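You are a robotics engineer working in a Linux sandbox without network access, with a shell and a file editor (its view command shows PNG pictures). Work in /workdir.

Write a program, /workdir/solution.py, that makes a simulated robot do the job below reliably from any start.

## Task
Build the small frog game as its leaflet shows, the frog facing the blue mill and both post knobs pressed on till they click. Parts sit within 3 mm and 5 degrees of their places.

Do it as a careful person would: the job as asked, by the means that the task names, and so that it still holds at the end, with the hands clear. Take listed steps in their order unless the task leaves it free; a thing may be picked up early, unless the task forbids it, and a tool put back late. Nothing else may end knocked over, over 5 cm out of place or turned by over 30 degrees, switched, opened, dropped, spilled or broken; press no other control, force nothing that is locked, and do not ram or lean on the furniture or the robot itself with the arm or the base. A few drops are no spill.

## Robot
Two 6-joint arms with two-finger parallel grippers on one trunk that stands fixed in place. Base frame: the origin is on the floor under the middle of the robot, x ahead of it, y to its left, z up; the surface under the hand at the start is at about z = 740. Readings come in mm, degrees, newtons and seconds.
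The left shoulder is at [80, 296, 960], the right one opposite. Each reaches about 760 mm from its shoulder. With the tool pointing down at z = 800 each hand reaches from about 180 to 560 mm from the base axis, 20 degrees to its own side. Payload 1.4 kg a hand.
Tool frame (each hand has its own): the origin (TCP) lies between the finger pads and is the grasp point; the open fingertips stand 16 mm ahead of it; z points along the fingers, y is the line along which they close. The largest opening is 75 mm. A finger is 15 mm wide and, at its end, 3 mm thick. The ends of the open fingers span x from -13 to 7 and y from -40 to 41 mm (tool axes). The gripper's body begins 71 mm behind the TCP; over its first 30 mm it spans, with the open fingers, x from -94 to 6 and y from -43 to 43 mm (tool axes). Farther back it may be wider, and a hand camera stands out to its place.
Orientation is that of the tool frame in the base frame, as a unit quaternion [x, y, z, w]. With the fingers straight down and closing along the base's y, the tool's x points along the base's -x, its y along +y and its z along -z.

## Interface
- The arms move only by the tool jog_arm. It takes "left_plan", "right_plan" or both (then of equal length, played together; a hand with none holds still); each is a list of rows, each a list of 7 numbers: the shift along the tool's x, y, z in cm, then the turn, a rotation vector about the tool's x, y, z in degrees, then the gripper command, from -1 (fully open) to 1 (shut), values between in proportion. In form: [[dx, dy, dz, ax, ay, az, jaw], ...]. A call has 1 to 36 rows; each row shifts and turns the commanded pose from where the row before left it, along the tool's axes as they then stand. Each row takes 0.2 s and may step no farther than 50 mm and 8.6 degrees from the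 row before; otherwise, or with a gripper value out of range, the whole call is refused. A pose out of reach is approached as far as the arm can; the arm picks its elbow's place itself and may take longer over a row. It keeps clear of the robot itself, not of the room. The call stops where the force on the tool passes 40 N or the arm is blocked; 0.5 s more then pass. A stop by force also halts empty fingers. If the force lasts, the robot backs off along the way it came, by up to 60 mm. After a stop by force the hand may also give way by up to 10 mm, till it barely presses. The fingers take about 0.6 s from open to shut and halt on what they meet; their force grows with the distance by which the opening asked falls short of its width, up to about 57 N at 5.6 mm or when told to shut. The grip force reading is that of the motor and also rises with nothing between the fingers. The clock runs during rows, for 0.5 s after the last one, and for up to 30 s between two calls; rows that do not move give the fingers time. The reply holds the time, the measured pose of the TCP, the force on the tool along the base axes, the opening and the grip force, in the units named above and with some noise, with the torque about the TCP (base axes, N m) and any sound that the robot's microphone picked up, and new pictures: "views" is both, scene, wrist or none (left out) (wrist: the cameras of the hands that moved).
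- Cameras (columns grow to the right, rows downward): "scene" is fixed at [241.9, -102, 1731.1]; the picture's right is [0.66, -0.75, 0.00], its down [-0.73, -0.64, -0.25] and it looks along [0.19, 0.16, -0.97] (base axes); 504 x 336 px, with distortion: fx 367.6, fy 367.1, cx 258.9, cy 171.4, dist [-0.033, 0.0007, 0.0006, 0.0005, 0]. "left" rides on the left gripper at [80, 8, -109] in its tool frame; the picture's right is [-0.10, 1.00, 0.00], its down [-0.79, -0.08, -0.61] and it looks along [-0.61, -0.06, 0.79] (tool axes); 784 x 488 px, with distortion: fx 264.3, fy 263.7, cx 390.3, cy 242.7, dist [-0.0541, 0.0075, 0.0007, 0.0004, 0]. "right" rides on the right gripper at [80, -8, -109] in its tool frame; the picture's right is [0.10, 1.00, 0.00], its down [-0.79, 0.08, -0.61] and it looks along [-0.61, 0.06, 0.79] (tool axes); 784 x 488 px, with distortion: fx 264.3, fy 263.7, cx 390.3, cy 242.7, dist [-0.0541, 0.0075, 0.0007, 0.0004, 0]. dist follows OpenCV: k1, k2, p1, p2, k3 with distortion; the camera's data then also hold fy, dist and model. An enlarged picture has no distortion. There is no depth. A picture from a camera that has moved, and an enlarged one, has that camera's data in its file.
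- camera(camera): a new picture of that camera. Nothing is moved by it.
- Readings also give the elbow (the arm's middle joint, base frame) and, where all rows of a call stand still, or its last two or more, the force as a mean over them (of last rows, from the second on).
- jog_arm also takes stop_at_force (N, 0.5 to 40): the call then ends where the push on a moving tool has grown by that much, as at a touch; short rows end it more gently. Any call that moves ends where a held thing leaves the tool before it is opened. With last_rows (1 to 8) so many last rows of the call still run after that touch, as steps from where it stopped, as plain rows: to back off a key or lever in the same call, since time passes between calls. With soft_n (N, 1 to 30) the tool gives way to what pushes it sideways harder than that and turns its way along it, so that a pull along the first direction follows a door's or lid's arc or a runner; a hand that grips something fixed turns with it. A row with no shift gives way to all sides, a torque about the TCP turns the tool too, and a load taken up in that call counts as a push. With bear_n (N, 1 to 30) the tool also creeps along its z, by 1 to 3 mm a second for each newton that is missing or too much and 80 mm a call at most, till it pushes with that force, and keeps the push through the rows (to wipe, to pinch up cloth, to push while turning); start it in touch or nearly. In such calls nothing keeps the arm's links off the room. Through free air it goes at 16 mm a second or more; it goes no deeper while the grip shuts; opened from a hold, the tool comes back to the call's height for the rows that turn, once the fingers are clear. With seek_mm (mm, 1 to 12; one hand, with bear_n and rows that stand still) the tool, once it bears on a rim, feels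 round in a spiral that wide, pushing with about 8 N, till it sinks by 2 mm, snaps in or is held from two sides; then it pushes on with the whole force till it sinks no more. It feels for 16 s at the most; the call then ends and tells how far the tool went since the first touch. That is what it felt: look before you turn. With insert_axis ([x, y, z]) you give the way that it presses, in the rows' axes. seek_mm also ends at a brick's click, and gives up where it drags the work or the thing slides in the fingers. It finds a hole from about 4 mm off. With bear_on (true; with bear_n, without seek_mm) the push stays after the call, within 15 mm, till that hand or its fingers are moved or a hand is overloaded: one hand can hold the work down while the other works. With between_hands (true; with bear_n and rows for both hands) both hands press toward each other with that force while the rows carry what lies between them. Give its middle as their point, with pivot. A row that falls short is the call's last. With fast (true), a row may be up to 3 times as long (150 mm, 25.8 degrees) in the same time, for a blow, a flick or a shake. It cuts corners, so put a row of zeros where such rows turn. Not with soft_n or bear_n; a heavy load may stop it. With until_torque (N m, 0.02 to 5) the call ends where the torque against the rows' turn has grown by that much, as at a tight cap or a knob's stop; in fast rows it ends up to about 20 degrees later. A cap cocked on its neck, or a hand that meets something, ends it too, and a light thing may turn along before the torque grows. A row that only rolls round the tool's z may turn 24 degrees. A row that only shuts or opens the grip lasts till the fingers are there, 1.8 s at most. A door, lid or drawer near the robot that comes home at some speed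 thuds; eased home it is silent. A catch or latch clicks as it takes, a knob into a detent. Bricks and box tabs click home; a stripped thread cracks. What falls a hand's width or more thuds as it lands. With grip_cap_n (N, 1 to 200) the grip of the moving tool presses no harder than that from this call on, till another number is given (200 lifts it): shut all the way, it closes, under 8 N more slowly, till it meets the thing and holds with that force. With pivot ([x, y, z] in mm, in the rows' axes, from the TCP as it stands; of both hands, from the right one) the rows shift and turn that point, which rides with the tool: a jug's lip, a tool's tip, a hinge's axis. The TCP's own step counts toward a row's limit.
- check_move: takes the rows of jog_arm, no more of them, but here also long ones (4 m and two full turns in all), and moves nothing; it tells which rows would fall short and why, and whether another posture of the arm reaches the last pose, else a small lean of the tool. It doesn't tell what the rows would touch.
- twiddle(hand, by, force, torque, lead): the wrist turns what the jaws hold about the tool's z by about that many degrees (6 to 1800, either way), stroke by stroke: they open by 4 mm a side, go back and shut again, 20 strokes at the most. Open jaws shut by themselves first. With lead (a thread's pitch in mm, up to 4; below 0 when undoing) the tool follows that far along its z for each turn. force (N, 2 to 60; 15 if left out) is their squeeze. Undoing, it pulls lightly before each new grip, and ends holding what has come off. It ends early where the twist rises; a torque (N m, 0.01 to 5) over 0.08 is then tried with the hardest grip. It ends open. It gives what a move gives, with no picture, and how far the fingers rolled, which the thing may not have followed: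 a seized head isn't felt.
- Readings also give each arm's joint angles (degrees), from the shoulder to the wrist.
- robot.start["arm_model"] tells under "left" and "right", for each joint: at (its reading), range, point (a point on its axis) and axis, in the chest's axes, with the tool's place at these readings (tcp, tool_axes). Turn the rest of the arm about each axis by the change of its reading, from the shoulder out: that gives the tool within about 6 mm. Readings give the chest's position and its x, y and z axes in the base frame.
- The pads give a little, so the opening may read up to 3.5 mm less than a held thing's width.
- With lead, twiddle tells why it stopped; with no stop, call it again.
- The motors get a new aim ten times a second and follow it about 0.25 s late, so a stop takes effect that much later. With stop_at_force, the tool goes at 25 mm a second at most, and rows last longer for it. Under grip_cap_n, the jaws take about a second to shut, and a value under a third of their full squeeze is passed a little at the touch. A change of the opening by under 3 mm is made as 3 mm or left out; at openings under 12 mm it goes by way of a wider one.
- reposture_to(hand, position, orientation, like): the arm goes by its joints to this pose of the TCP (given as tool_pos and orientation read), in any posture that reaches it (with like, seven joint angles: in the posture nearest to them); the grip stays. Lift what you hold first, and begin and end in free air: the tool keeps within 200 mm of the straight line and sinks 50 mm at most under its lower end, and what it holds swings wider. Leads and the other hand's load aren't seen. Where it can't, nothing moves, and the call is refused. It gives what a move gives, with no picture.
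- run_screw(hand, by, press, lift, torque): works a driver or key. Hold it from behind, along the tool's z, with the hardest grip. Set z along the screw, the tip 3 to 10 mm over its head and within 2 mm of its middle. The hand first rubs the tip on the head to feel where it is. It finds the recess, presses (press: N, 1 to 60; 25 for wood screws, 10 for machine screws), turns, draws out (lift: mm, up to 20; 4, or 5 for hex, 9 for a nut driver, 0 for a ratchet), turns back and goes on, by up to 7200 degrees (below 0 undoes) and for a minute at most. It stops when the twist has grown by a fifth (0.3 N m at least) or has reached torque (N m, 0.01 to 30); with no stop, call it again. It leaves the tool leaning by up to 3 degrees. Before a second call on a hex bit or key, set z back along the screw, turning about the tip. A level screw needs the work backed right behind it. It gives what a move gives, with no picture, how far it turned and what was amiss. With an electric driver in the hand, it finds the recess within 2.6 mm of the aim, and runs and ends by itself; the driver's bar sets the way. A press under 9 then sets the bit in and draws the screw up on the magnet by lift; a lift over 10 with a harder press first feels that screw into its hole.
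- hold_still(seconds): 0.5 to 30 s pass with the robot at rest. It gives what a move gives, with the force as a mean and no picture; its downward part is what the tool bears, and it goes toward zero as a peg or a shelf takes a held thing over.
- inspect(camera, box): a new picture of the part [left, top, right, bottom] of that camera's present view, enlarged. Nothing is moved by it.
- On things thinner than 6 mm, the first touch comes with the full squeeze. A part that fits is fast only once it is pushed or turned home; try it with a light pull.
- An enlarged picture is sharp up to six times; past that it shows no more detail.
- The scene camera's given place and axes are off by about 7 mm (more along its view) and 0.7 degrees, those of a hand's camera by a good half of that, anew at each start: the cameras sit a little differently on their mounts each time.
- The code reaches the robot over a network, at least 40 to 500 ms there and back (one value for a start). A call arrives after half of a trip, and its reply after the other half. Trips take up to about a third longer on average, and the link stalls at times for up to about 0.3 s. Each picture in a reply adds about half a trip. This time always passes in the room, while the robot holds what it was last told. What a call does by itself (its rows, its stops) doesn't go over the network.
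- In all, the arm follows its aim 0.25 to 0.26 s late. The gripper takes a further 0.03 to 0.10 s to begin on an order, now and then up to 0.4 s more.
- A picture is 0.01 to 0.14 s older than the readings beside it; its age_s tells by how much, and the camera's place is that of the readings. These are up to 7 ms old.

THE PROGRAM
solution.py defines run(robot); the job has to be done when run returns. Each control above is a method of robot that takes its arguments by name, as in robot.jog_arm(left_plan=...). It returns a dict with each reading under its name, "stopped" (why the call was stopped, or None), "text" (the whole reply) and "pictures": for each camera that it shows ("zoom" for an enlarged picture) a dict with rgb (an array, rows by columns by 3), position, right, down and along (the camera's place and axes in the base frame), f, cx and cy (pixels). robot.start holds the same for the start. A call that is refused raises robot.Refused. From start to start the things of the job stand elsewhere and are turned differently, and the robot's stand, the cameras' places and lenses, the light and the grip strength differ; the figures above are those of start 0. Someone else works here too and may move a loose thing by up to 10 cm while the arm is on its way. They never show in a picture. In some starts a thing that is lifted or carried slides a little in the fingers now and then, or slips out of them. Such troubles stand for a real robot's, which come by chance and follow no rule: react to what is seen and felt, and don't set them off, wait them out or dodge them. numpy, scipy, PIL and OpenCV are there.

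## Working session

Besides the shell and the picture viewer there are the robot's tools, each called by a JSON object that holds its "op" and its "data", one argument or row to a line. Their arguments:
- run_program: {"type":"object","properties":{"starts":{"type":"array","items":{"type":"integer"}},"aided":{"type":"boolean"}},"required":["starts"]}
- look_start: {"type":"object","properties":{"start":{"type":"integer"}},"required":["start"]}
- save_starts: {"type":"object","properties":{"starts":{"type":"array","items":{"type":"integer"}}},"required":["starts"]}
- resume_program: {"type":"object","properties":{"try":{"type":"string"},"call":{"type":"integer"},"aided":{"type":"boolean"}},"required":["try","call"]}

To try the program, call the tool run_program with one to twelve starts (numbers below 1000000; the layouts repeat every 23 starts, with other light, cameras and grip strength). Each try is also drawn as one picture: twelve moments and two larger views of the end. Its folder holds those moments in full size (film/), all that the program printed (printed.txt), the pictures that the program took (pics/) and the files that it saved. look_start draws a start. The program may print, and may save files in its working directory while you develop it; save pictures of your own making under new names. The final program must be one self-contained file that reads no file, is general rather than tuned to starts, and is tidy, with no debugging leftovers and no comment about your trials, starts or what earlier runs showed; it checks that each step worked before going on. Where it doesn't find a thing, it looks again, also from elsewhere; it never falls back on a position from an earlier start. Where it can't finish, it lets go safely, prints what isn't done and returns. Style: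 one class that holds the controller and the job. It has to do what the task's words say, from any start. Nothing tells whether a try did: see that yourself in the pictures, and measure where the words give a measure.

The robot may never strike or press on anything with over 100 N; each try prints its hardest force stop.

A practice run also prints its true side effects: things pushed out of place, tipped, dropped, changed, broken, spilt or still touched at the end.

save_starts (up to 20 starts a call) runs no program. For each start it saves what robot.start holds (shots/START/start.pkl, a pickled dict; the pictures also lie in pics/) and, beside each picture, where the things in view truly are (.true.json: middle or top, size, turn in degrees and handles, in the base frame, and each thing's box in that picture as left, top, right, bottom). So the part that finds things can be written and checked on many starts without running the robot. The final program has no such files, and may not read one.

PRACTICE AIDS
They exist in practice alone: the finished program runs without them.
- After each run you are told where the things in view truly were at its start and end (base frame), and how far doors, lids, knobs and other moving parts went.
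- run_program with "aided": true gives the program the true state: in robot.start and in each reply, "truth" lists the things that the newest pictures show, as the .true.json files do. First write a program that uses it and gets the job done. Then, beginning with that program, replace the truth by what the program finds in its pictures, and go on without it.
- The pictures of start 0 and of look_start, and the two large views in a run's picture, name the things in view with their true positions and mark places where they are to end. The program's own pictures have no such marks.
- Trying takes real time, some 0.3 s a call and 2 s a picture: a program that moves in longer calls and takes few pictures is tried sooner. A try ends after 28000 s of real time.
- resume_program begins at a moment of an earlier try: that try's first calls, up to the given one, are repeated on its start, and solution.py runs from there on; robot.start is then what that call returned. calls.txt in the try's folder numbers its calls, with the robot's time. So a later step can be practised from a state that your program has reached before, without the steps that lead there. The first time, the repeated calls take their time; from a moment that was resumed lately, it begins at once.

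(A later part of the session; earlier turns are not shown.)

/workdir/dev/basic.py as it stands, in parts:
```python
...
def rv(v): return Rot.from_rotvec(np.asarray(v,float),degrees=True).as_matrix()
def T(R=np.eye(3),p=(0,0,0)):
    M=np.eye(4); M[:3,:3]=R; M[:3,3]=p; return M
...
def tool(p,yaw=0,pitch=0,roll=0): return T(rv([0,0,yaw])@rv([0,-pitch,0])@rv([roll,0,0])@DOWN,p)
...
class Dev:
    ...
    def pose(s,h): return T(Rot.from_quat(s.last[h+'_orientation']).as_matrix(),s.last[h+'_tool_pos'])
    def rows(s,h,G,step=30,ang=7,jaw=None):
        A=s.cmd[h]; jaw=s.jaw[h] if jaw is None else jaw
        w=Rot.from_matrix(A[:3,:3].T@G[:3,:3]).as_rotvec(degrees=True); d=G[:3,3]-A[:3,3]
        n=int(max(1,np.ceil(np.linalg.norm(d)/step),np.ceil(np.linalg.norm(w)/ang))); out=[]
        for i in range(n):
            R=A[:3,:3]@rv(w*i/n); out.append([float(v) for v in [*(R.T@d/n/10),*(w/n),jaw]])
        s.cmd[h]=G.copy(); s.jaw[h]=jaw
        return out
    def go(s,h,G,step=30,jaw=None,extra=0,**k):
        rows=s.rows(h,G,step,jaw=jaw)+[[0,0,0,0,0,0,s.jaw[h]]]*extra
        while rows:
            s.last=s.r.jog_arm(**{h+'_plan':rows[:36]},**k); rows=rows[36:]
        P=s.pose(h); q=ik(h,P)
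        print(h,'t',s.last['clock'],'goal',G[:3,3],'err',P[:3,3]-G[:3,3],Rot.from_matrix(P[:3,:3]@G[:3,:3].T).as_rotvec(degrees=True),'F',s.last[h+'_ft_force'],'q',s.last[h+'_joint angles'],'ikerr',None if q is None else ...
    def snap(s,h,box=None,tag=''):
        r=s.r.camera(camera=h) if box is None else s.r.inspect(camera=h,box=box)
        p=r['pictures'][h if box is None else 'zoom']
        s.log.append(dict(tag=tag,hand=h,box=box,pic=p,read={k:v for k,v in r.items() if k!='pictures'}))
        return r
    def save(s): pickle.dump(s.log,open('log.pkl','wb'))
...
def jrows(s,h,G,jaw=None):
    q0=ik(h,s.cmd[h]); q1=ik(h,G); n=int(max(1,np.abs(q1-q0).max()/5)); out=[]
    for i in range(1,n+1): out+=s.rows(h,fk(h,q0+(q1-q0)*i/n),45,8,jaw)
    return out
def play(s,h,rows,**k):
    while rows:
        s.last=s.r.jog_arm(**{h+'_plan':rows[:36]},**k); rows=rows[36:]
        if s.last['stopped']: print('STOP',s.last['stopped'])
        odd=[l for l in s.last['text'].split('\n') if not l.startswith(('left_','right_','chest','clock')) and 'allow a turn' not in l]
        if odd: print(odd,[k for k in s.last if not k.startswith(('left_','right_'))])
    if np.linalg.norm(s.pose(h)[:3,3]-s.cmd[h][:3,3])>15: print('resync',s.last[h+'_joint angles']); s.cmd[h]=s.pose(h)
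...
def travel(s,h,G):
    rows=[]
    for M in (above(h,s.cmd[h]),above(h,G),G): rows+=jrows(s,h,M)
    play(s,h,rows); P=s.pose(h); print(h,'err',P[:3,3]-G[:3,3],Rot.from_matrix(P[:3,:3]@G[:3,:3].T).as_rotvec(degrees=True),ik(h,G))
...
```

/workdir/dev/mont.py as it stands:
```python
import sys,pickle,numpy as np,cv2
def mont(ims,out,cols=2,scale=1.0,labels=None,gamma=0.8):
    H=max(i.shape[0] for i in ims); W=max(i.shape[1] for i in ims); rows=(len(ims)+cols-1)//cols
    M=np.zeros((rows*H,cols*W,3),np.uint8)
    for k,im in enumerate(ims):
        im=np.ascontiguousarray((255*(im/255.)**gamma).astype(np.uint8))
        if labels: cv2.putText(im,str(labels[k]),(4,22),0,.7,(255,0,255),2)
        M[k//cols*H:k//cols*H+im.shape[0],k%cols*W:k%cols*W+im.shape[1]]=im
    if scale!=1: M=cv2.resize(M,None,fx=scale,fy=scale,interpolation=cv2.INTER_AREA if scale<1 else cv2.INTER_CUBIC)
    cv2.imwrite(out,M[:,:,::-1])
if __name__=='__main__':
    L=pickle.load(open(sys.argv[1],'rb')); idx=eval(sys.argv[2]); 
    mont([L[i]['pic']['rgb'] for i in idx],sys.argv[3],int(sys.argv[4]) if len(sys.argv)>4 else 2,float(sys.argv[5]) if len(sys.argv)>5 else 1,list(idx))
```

View /workdir/pics/a.png

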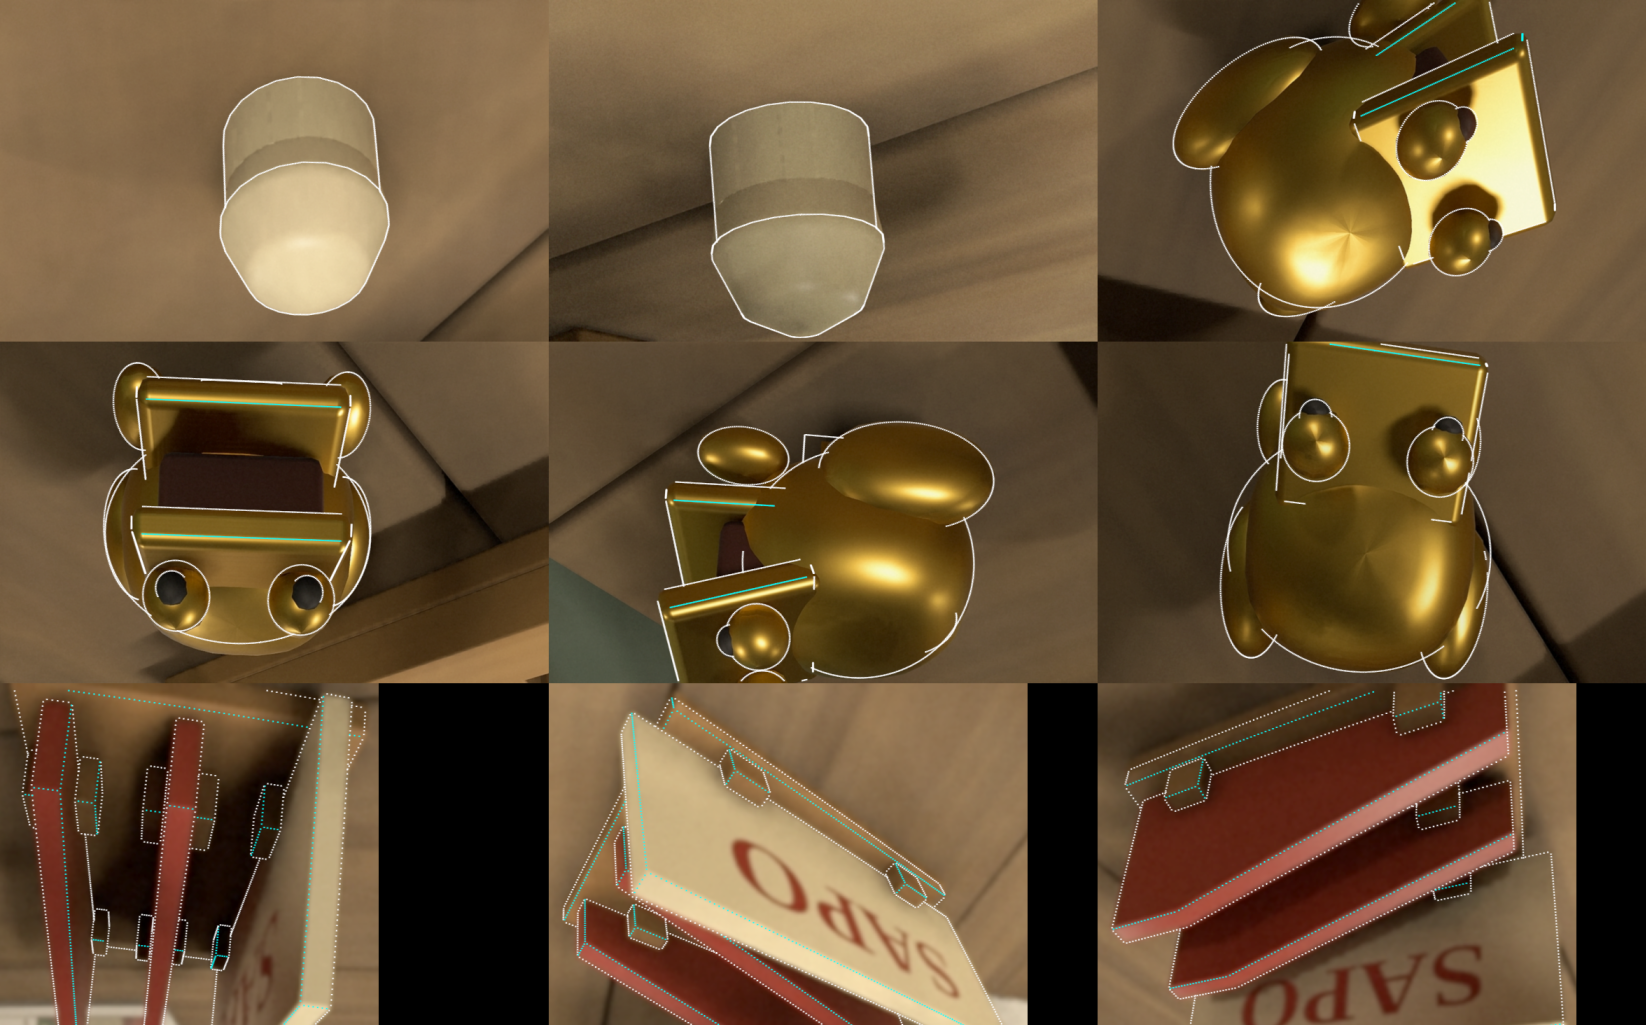

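```bash
cd /workdir; python3 - <<'E'
import sys; sys.path.insert(0,'dev')
from mont import *
A=pickle.load(open('runs/009_start12/log.pkl','rb'))
mont([A[i]['pic']['rgb'] for i in (20,32,21,37,22,38)],'pics/a.png',2,1,[20,32,21,37,22,38],.6)
E
```

```text
(no output)
```

View /workdir/pics/a.png

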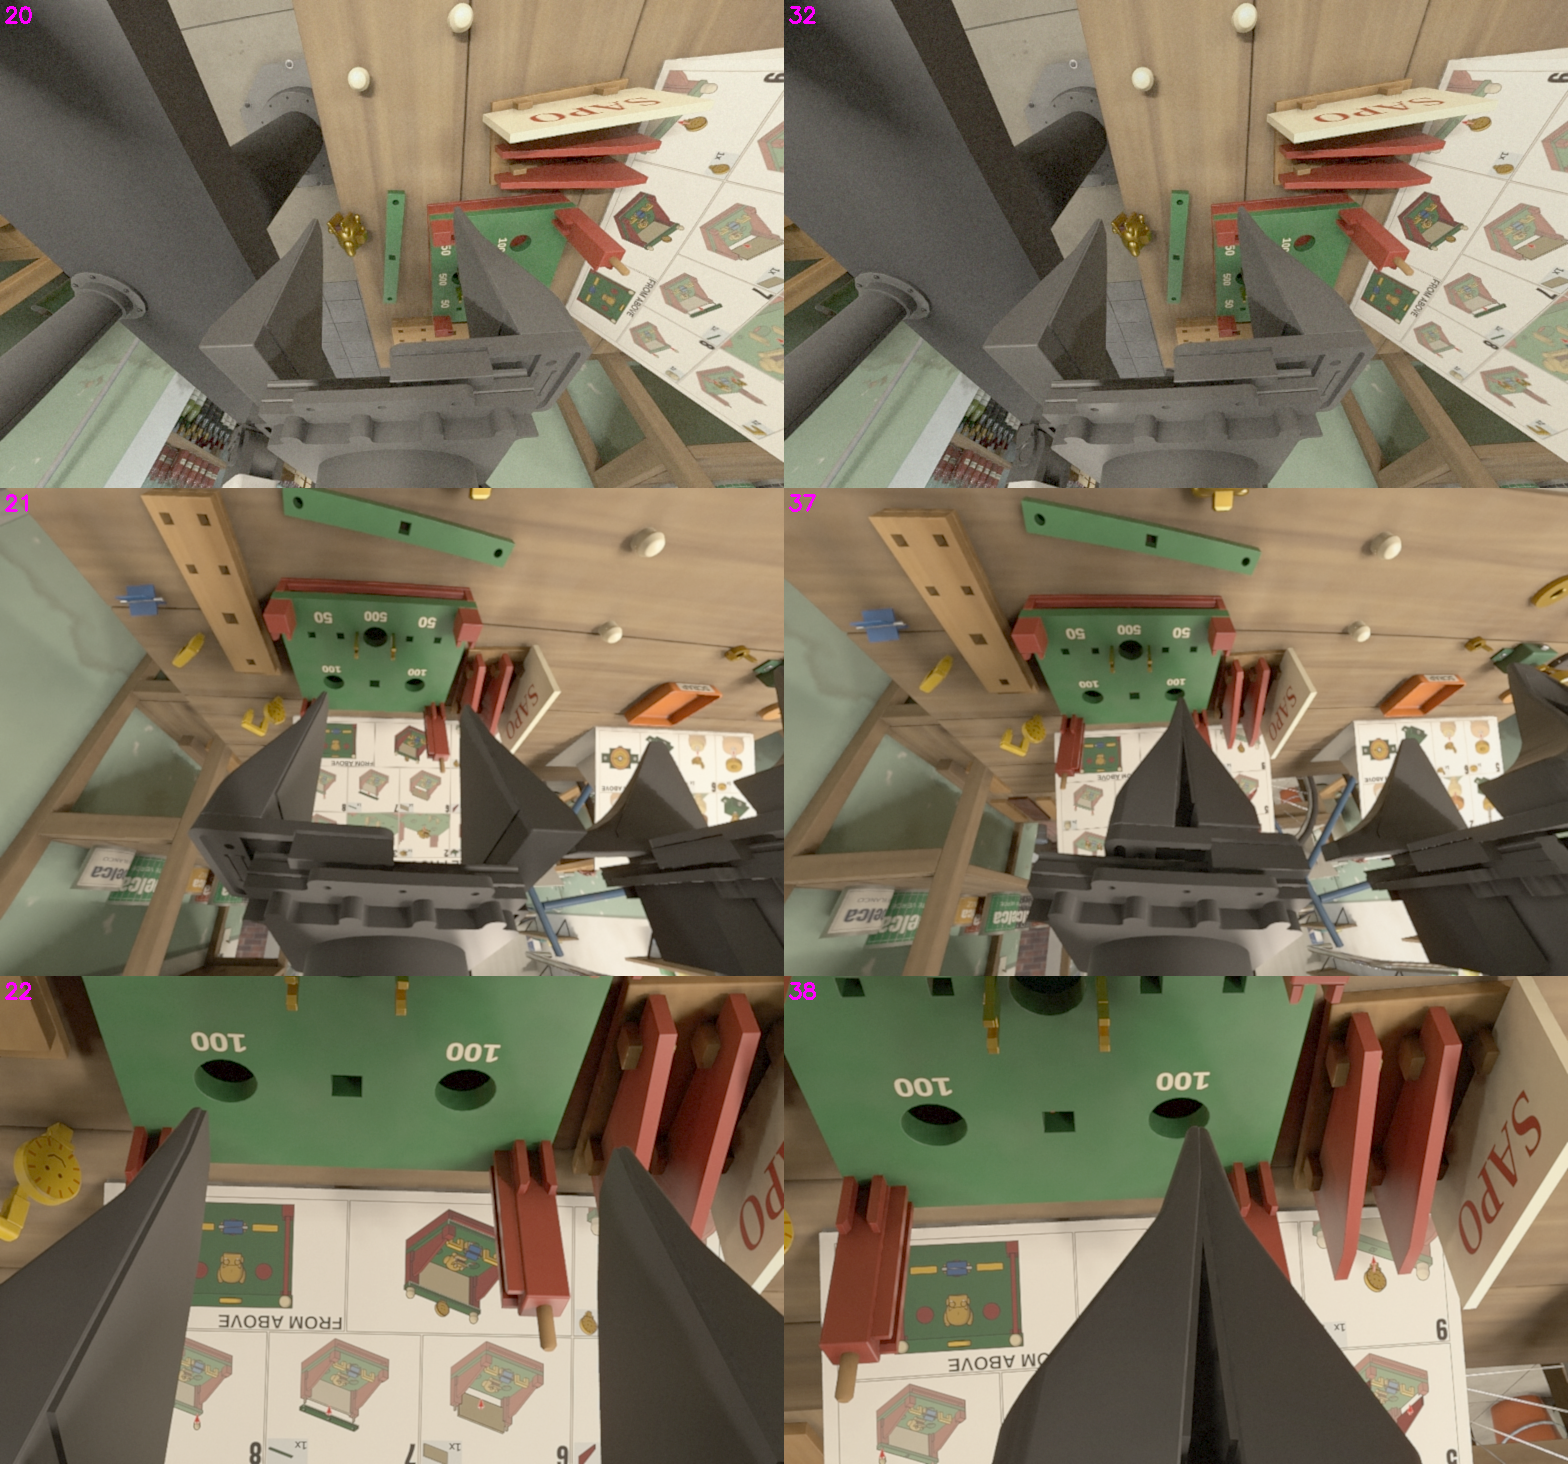

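```bash
cd /workdir; cat > dev/e1.py <<'E'
def run(robot):
    d=Dev(robot); h='right'
    travel(d,'left',tool([280,450,1000]))
    for M,jaw in ((tool([430,-200,1180],0,90),-1),(tool([430,-200,1180],0,90)@T(rv([0,0,90])),-1),(tool([430,-200,1180],0,90)@T(rv([0,0,-90])),-1),(tool([430,-200,1180],0,90),1)):
        play(d,h,jrows(d,h,M)); d.go(h,M,jaw=jaw,extra=4)
        r=robot.camera(camera='scene'); p=r['pictures']['scene']
        for back,w in ((110,130),(30,45)):
            cc=np.c_[p['right'],p['down'],p['along']].T@(M[:3,3]-back*M[:3,2]-p['position']); u=p['f']*cc[:2]/cc[2]+[p['cx'],p['cy']]
            u=np.clip(u,[w,w*2/3],[504-w,336-w*2/3])
            d.snap('scene',[int(x) for x in (u[0]-w,u[1]-w*2/3,u[0]+w,u[1]+w*2/3)],'scene'); d.log[-1]['tool']=d.pose(h)
    M=tool([430,-10,900],20,20); d.jaw[h]=-1
    play(d,h,jrows(d,h,tool([400,-100,1000],20,20))); travel(d,h,M)
    def rep(tag,pic=False):
        P=d.pose(h); print(tag,'t',d.last['clock'],'cmd',d.cmd[h][:3,3]-M[:3,3],'got',P[:3,3]-M[:3,3],Rot.from_matrix(P[:3,:3]@M[:3,:3].T).as_rotvec(degrees=True),'F',d.last[h+'_ft_force'])
        if pic: last=d.last; d.snap(h,tag='step'); d.log[-1]['read']={k:v for k,v in last.items() if k!='pictures'}
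    for i in range(3): d.last=robot.hold_still(seconds=1); rep('hold',i==2)
    for ax in range(3):
        for k,s in enumerate([1]*5+[-1]*7+[1]*2):
            G=d.cmd[h].copy(); G[ax,3]+=s; play(d,h,d.rows(h,G)); rep('xyz'[ax],k in(4,11))
    d.save()
E
cat dev/basic.py dev/e1.py > solution.py
```

```text
(no output)
```

{"op": "run_program", "data": {
  "starts": [11]
}}

```text
start 11: the program ran to its end; ended at 73 s after 75 calls; force stops 0; side effects: none; picture: runs/010_start11/film.png
truly, at the start (base frame, mm): small frog game base middle [505.0, 20.0, 818.0], turned -90.0 degrees; brass frog middle [504.0, -232.0, 764.0], turned 14.0 degrees; blue mill middle [646.0, -91.0, 753.0], turned -65.0 degrees; yellow bridge middle [432.0, -254.0, 760.0], turned -83.0 degrees; sloping side board middle [552.0, 197.0, 785.0], turned -2.0 degrees; yellow bridge middle [316.0, -121.0, 760.0], turned 106.0 degrees; sloping side board middle [553.0, 235.0, 785.0], turned -2.0 degrees; lettered back board middle [554.0, 273.0, 794.0], turned -2.0 degrees; top rail middle [371.0, 20.0, 746.0], turned -92.0 degrees; yellow sun middle [588.0, -135.0, 752.0], turned 7.0 degrees; post knob middle [324.0, -23.0, 753.0], turned 60.0 degrees; post knob middle [467.0, 341.0, 753.0], turned 172.0 degrees; peg holder middle [465.0, -160.0, 752.0], turned -90.0 degrees; board holder middle [553.0, 235.0, 754.0], turned -2.0 degrees
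truly, at the end (base frame, mm): small frog game base middle [505.0, 20.0, 818.0], turned -90.0 degrees; brass frog middle [504.0, -232.0, 764.0], turned 14.0 degrees; blue mill middle [646.0, -91.0, 753.0], turned -65.0 degrees; yellow bridge middle [432.0, -254.0, 760.0], turned -83.0 degrees; sloping side board middle [552.0, 197.0, 785.0], turned -2.0 degrees; yellow bridge middle [316.0, -121.0, 760.0], turned 106.0 degrees; sloping side board middle [553.0, 235.0, 785.0], turned -2.0 degrees; lettered back board middle [554.0, 273.0, 794.0], turned -2.0 degrees; top rail middle [371.0, 20.0, 746.0], turned -92.0 degrees; yellow sun middle [588.0, -135.0, 752.0], turned 7.0 degrees; post knob middle [324.0, -23.0, 753.0], turned 60.0 degrees; post knob middle [467.0, 341.0, 753.0], turned 172.0 degrees; peg holder middle [465.0, -160.0, 752.0], turned -90.0 degrees; brass follower middle [390.0, 600.0, 745.0], turned -90.0 degrees; board holder middle [553.0, 235.0, 754.0], turned -2.0 degrees; piston wing nut middle [480.0, 570.0, 751.0], turned -90.0 degrees
]
x t 51.0 cmd [-0. -0. -0.] got [-1.9 -1.2 -4.7] [-0.24  1.01  0.23] F [-3.5, -2.2, -1.7]
y t 51.8 cmd [-0.  1. -0.] got [-2.  -0.7 -4.4] [-0.11  0.92  0.24] F [-1.4, -0.7, -0.5]
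y t 52.5 cmd [-0.  2. -0.] got [-1.4  0.2 -3.1] [0.05 0.7  0.28] F [-1.7, -2.2, -0.9]
y t 53.3 cmd [-0.  3. -0.] got [-1.4  0.2 -2.9] [0.05 0.7  0.28] F [-0.1, -2.5, -1.2]
y t 54.1 cmd [-0.  4. -0.] got [-0.5  2.3 -0.8] [0.24 0.39 0.17] F [-2.9, -2.2, -0.4]
y t 54.8 cmd [-0.  5. -0.] got [-0.5  3.4  0.9] [0.35 0.29 0.3 ] F [-0.3, -0.1, -1.1]
y t 55.6 cmd [-0.  4. -0.] got [-0.6  3.4  0.9] [0.35 0.29 0.3 ] F [-1.8, -1.4, -0.3]
y t 56.4 cmd [-0.  3. -0.] got [-0.3  3.1  1. ] [0.35 0.29 0.3 ] F [0.7, -1.0, 0.4]
y t 57.2 cmd [-0.  2. -0.] got [-0.1  2.9  0.9] [0.35 0.29 0.3 ] F [-0.8, -0.3, -0.5]
y t 57.9 cmd [-0.  1. -0.] got [-0.1  1.7 -0.1] [0.24 0.39 0.17] F [-0.9, -0.3, -0.1]
y t 58.7 cmd [-0. -0. -0.] got [-1.   1.  -1.6] [0.08 0.61 0.14] F [1.3, 1.3, 0.5]
y t 59.4 cmd [-0. -1. -0.] got [-1.1  0.  -3.1] [0.06 0.72 0.14] F [2.2, 2.1, 1.0]
y t 60.2 cmd [-0. -2. -0.] got [-1.2  0.  -3.2] [0.06 0.72 0.14] F [2.0, 0.6, 0.4]
y t 61.0 cmd [-0. -1. -0.] got [-1.2  0.  -3.1] [0.06 0.72 0.14] F [1.3, 1.5, 0.4]
y t 61.8 cmd [-0. -0. -0.] got [-1.4  0.2 -3.2] [0.06 0.72 0.14] F [0.5, 0.4, -0.1]
z t 62.5 cmd [-0. -0.  1.] got [-1.5  0.4 -3.1] [0.06 0.72 0.14] F [0.7, 0.3, -0.2]
z t 63.5 cmd [-0. -0.  2.] got [-1.6 -0.2 -3.3] [-0.07  0.81  0.13] F [-3.4, -3.2, -1.5]
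z t 64.3 cmd [-0. -0.  3.] got [-1.8  0.  -2.4] [-0.07  0.81  0.13] F [-0.4, -0.4, -0.4]
z t 65.0 cmd [-0. -0.  4.] got [-2.1 -0.5 -2.1] [-0.09  0.93  0.13] F [-2.0, -0.4, -0.8]
z t 65.8 cmd [-0. -0.  5.] got [-2.6 -0.8 -2.1] [-0.31  1.   -0.02] F [-0.4, -0.2, -1.7]
z t 66.6 cmd [-0. -0.  4.] got [-2.7 -0.5 -2.2] [-0.31  1.   -0.02] F [-1.7, -1.9, -1.3]
z t 67.4 cmd [-0. -0.  3.] got [-2.8 -0.3 -2.2] [-0.22  1.02  0.12] F [-2.8, -2.5, -1.9]
z t 68.1 cmd [-0. -0.  2.] got [-2.3 -0.6 -2. ] [-0.22  1.02  0.12] F [0.7, 0.2, -0.1]
z t 68.9 cmd [-0. -0.  1.] got [-2.5 -0.5 -2.4] [-0.22  1.02  0.12] F [-0.2, -0.1, -0.7]
z t 69.6 cmd [-0. -0. -0.] got [-1.7  0.1 -2.1] [-0.05  0.82  0.02] F [1.0, 1.1, 0.5]
z t 70.4 cmd [-0. -0. -1.] got [-1.3  0.5 -2.7] [0.06 0.72 0.14] F [1.8, 1.8, 0.3]
z t 71.2 cmd [-0. -0. -2.] got [-1.2  0.5 -3.8] [0.06 0.72 0.14] F [-2.1, -0.1, -1.2]
z t 72.0 cmd [-0. -0. -1.] got [-1.1  0.4 -3.4] [0.1  0.62 0.03] F [-0.4, 0.6, -0.9]
z t 72.8 cmd [-0. -0. -0.] got [-1.2  0.4 -3.6] [0.08 0.61 0.14] F [-0.2, 0.3, 0.5]
```

```bash
cd /workdir; cat runs/010_start11/printed.txt | cut -c1-140 | head -22;  python3 dev/mont.py runs/010_start11/log.pkl "[0,2,4,1,3,7]" pics/a.png 3 1.1
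```

```text
left err [ 1.2  2.  -1.5] [0.46 0.   0.11] [-29.6    6.96   0.    92.66  80.38  90.   -29.6 ]
right t 8.9 goal [ 430. -200. 1180.] err [0.4 1.6 0. ] [0.16 0.49 0.32] F [0.9, 0.8, 0.8] q [26.2, -26.2, 0.0, 123.4, -6.7, 115.8, 0.3] iker
right t 14.7 goal [ 430. -200. 1180.] err [ 0.8  0.7 -1.6] [-0.63  0.52 -0.29] F [1.1, 1.9, 0.6] q [15.8, -30.5, 0.0, 135.8, -14.8, 106.2, 8
right t 24.0 goal [ 430. -200. 1180.] err [-1.4 -1.2 -2.7] [-0.    0.46  0.23] F [-0.9, -0.9, -1.8] q [35.1, -21.7, 0.0, 131.4, -19.2, 124.9
right t 30.1 goal [ 430. -200. 1180.] err [ 0.8  0.7 -4.1] [-0.32  0.32  0.  ] F [0.3, 0.6, -0.8] q [26.3, -26.2, 0.0, 124.4, -7.8, 116.3, -
right err [0.5 1.2 6. ] [ 0.65 -0.13  0.35] [38.7  37.45  0.   72.76 50.77 96.29 17.64]
hold t 37.1 cmd [-0. -0. -0.] got [0.3 0.9 5.4] [ 0.65 -0.13  0.35] F [1.0, 0.9, 1.3]
hold t 38.6 cmd [-0. -0. -0.] got [0.3 0.9 5.4] [ 0.65 -0.13  0.35] F [0.5, 0.1, 1.5]
hold t 40.2 cmd [-0. -0. -0.] got [0.3 0.9 5.4] [ 0.65 -0.13  0.35] F [0.3, 0.8, 0.7]
x t 41.0 cmd [ 1. -0. -0.] got [0.4 0.7 4.2] [ 0.63 -0.02  0.35] F [-0.9, -1.7, 0.5]
x t 41.8 cmd [ 2. -0. -0.] got [0.4 0.2 2.7] [0.5  0.07 0.33] F [-3.7, -3.1, 0.4]
x t 42.5 cmd [ 3. -0. -0.] got [1.3 0.7 2.8] [0.41 0.08 0.18] F [-4.2, -3.0, -1.7]
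x t 43.3 cmd [ 4. -0. -0.] got [2.6 0.6 3. ] [ 0.54 -0.04  0.22] F [-3.1, -2.4, -0.8]
x t 44.0 cmd [ 5. -0. -0.] got [3.6 1.5 3. ] [ 0.56 -0.01  0.09] F [-3.4, -2.2, -0.8]
x t 44.9 cmd [ 4. -0. -0.] got [3.7 1.4 3.1] [ 0.56 -0.01  0.09] F [-1.7, -1.0, -0.1]
x t 45.6 cmd [ 3. -0. -0.] got [3.3 1.9 3.2] [ 0.65 -0.02  0.24] F [-1.1, 0.3, 0.4]
x t 46.4 cmd [ 2. -0. -0.] got [2.5 1.5 2.5] [0.52 0.1  0.2 ] F [1.7, 1.6, 0.2]
x t 47.2 cmd [ 1. -0. -0.] got [1.5 1.4 1.4] [0.37 0.3  0.19] F [1.7, 1.0, 0.3]
x t 47.9 cmd [-0. -0. -0.] got [-0.3  0.4 -1.4] [0.07 0.59 0.27] F [0.7, 0.7, -0.1]
x t 48.7 cmd [-1. -0. -0.] got [-1.2  0.  -2.8] [0.04 0.72 0.26] F [3.7, 3.1, 0.4]
x t 49.4 cmd [-2. -0. -0.] got [-2.4 -0.6 -4.1] [-0.11  0.92  0.24] F [4.6, 3.3, 1.1]
x t 50.3 cmd [-1. -0. -0.] got [-2.2 -0.9 -4.5] [-0.24  1.01  0.23] F [0.1, -0.2, -0.7]
```

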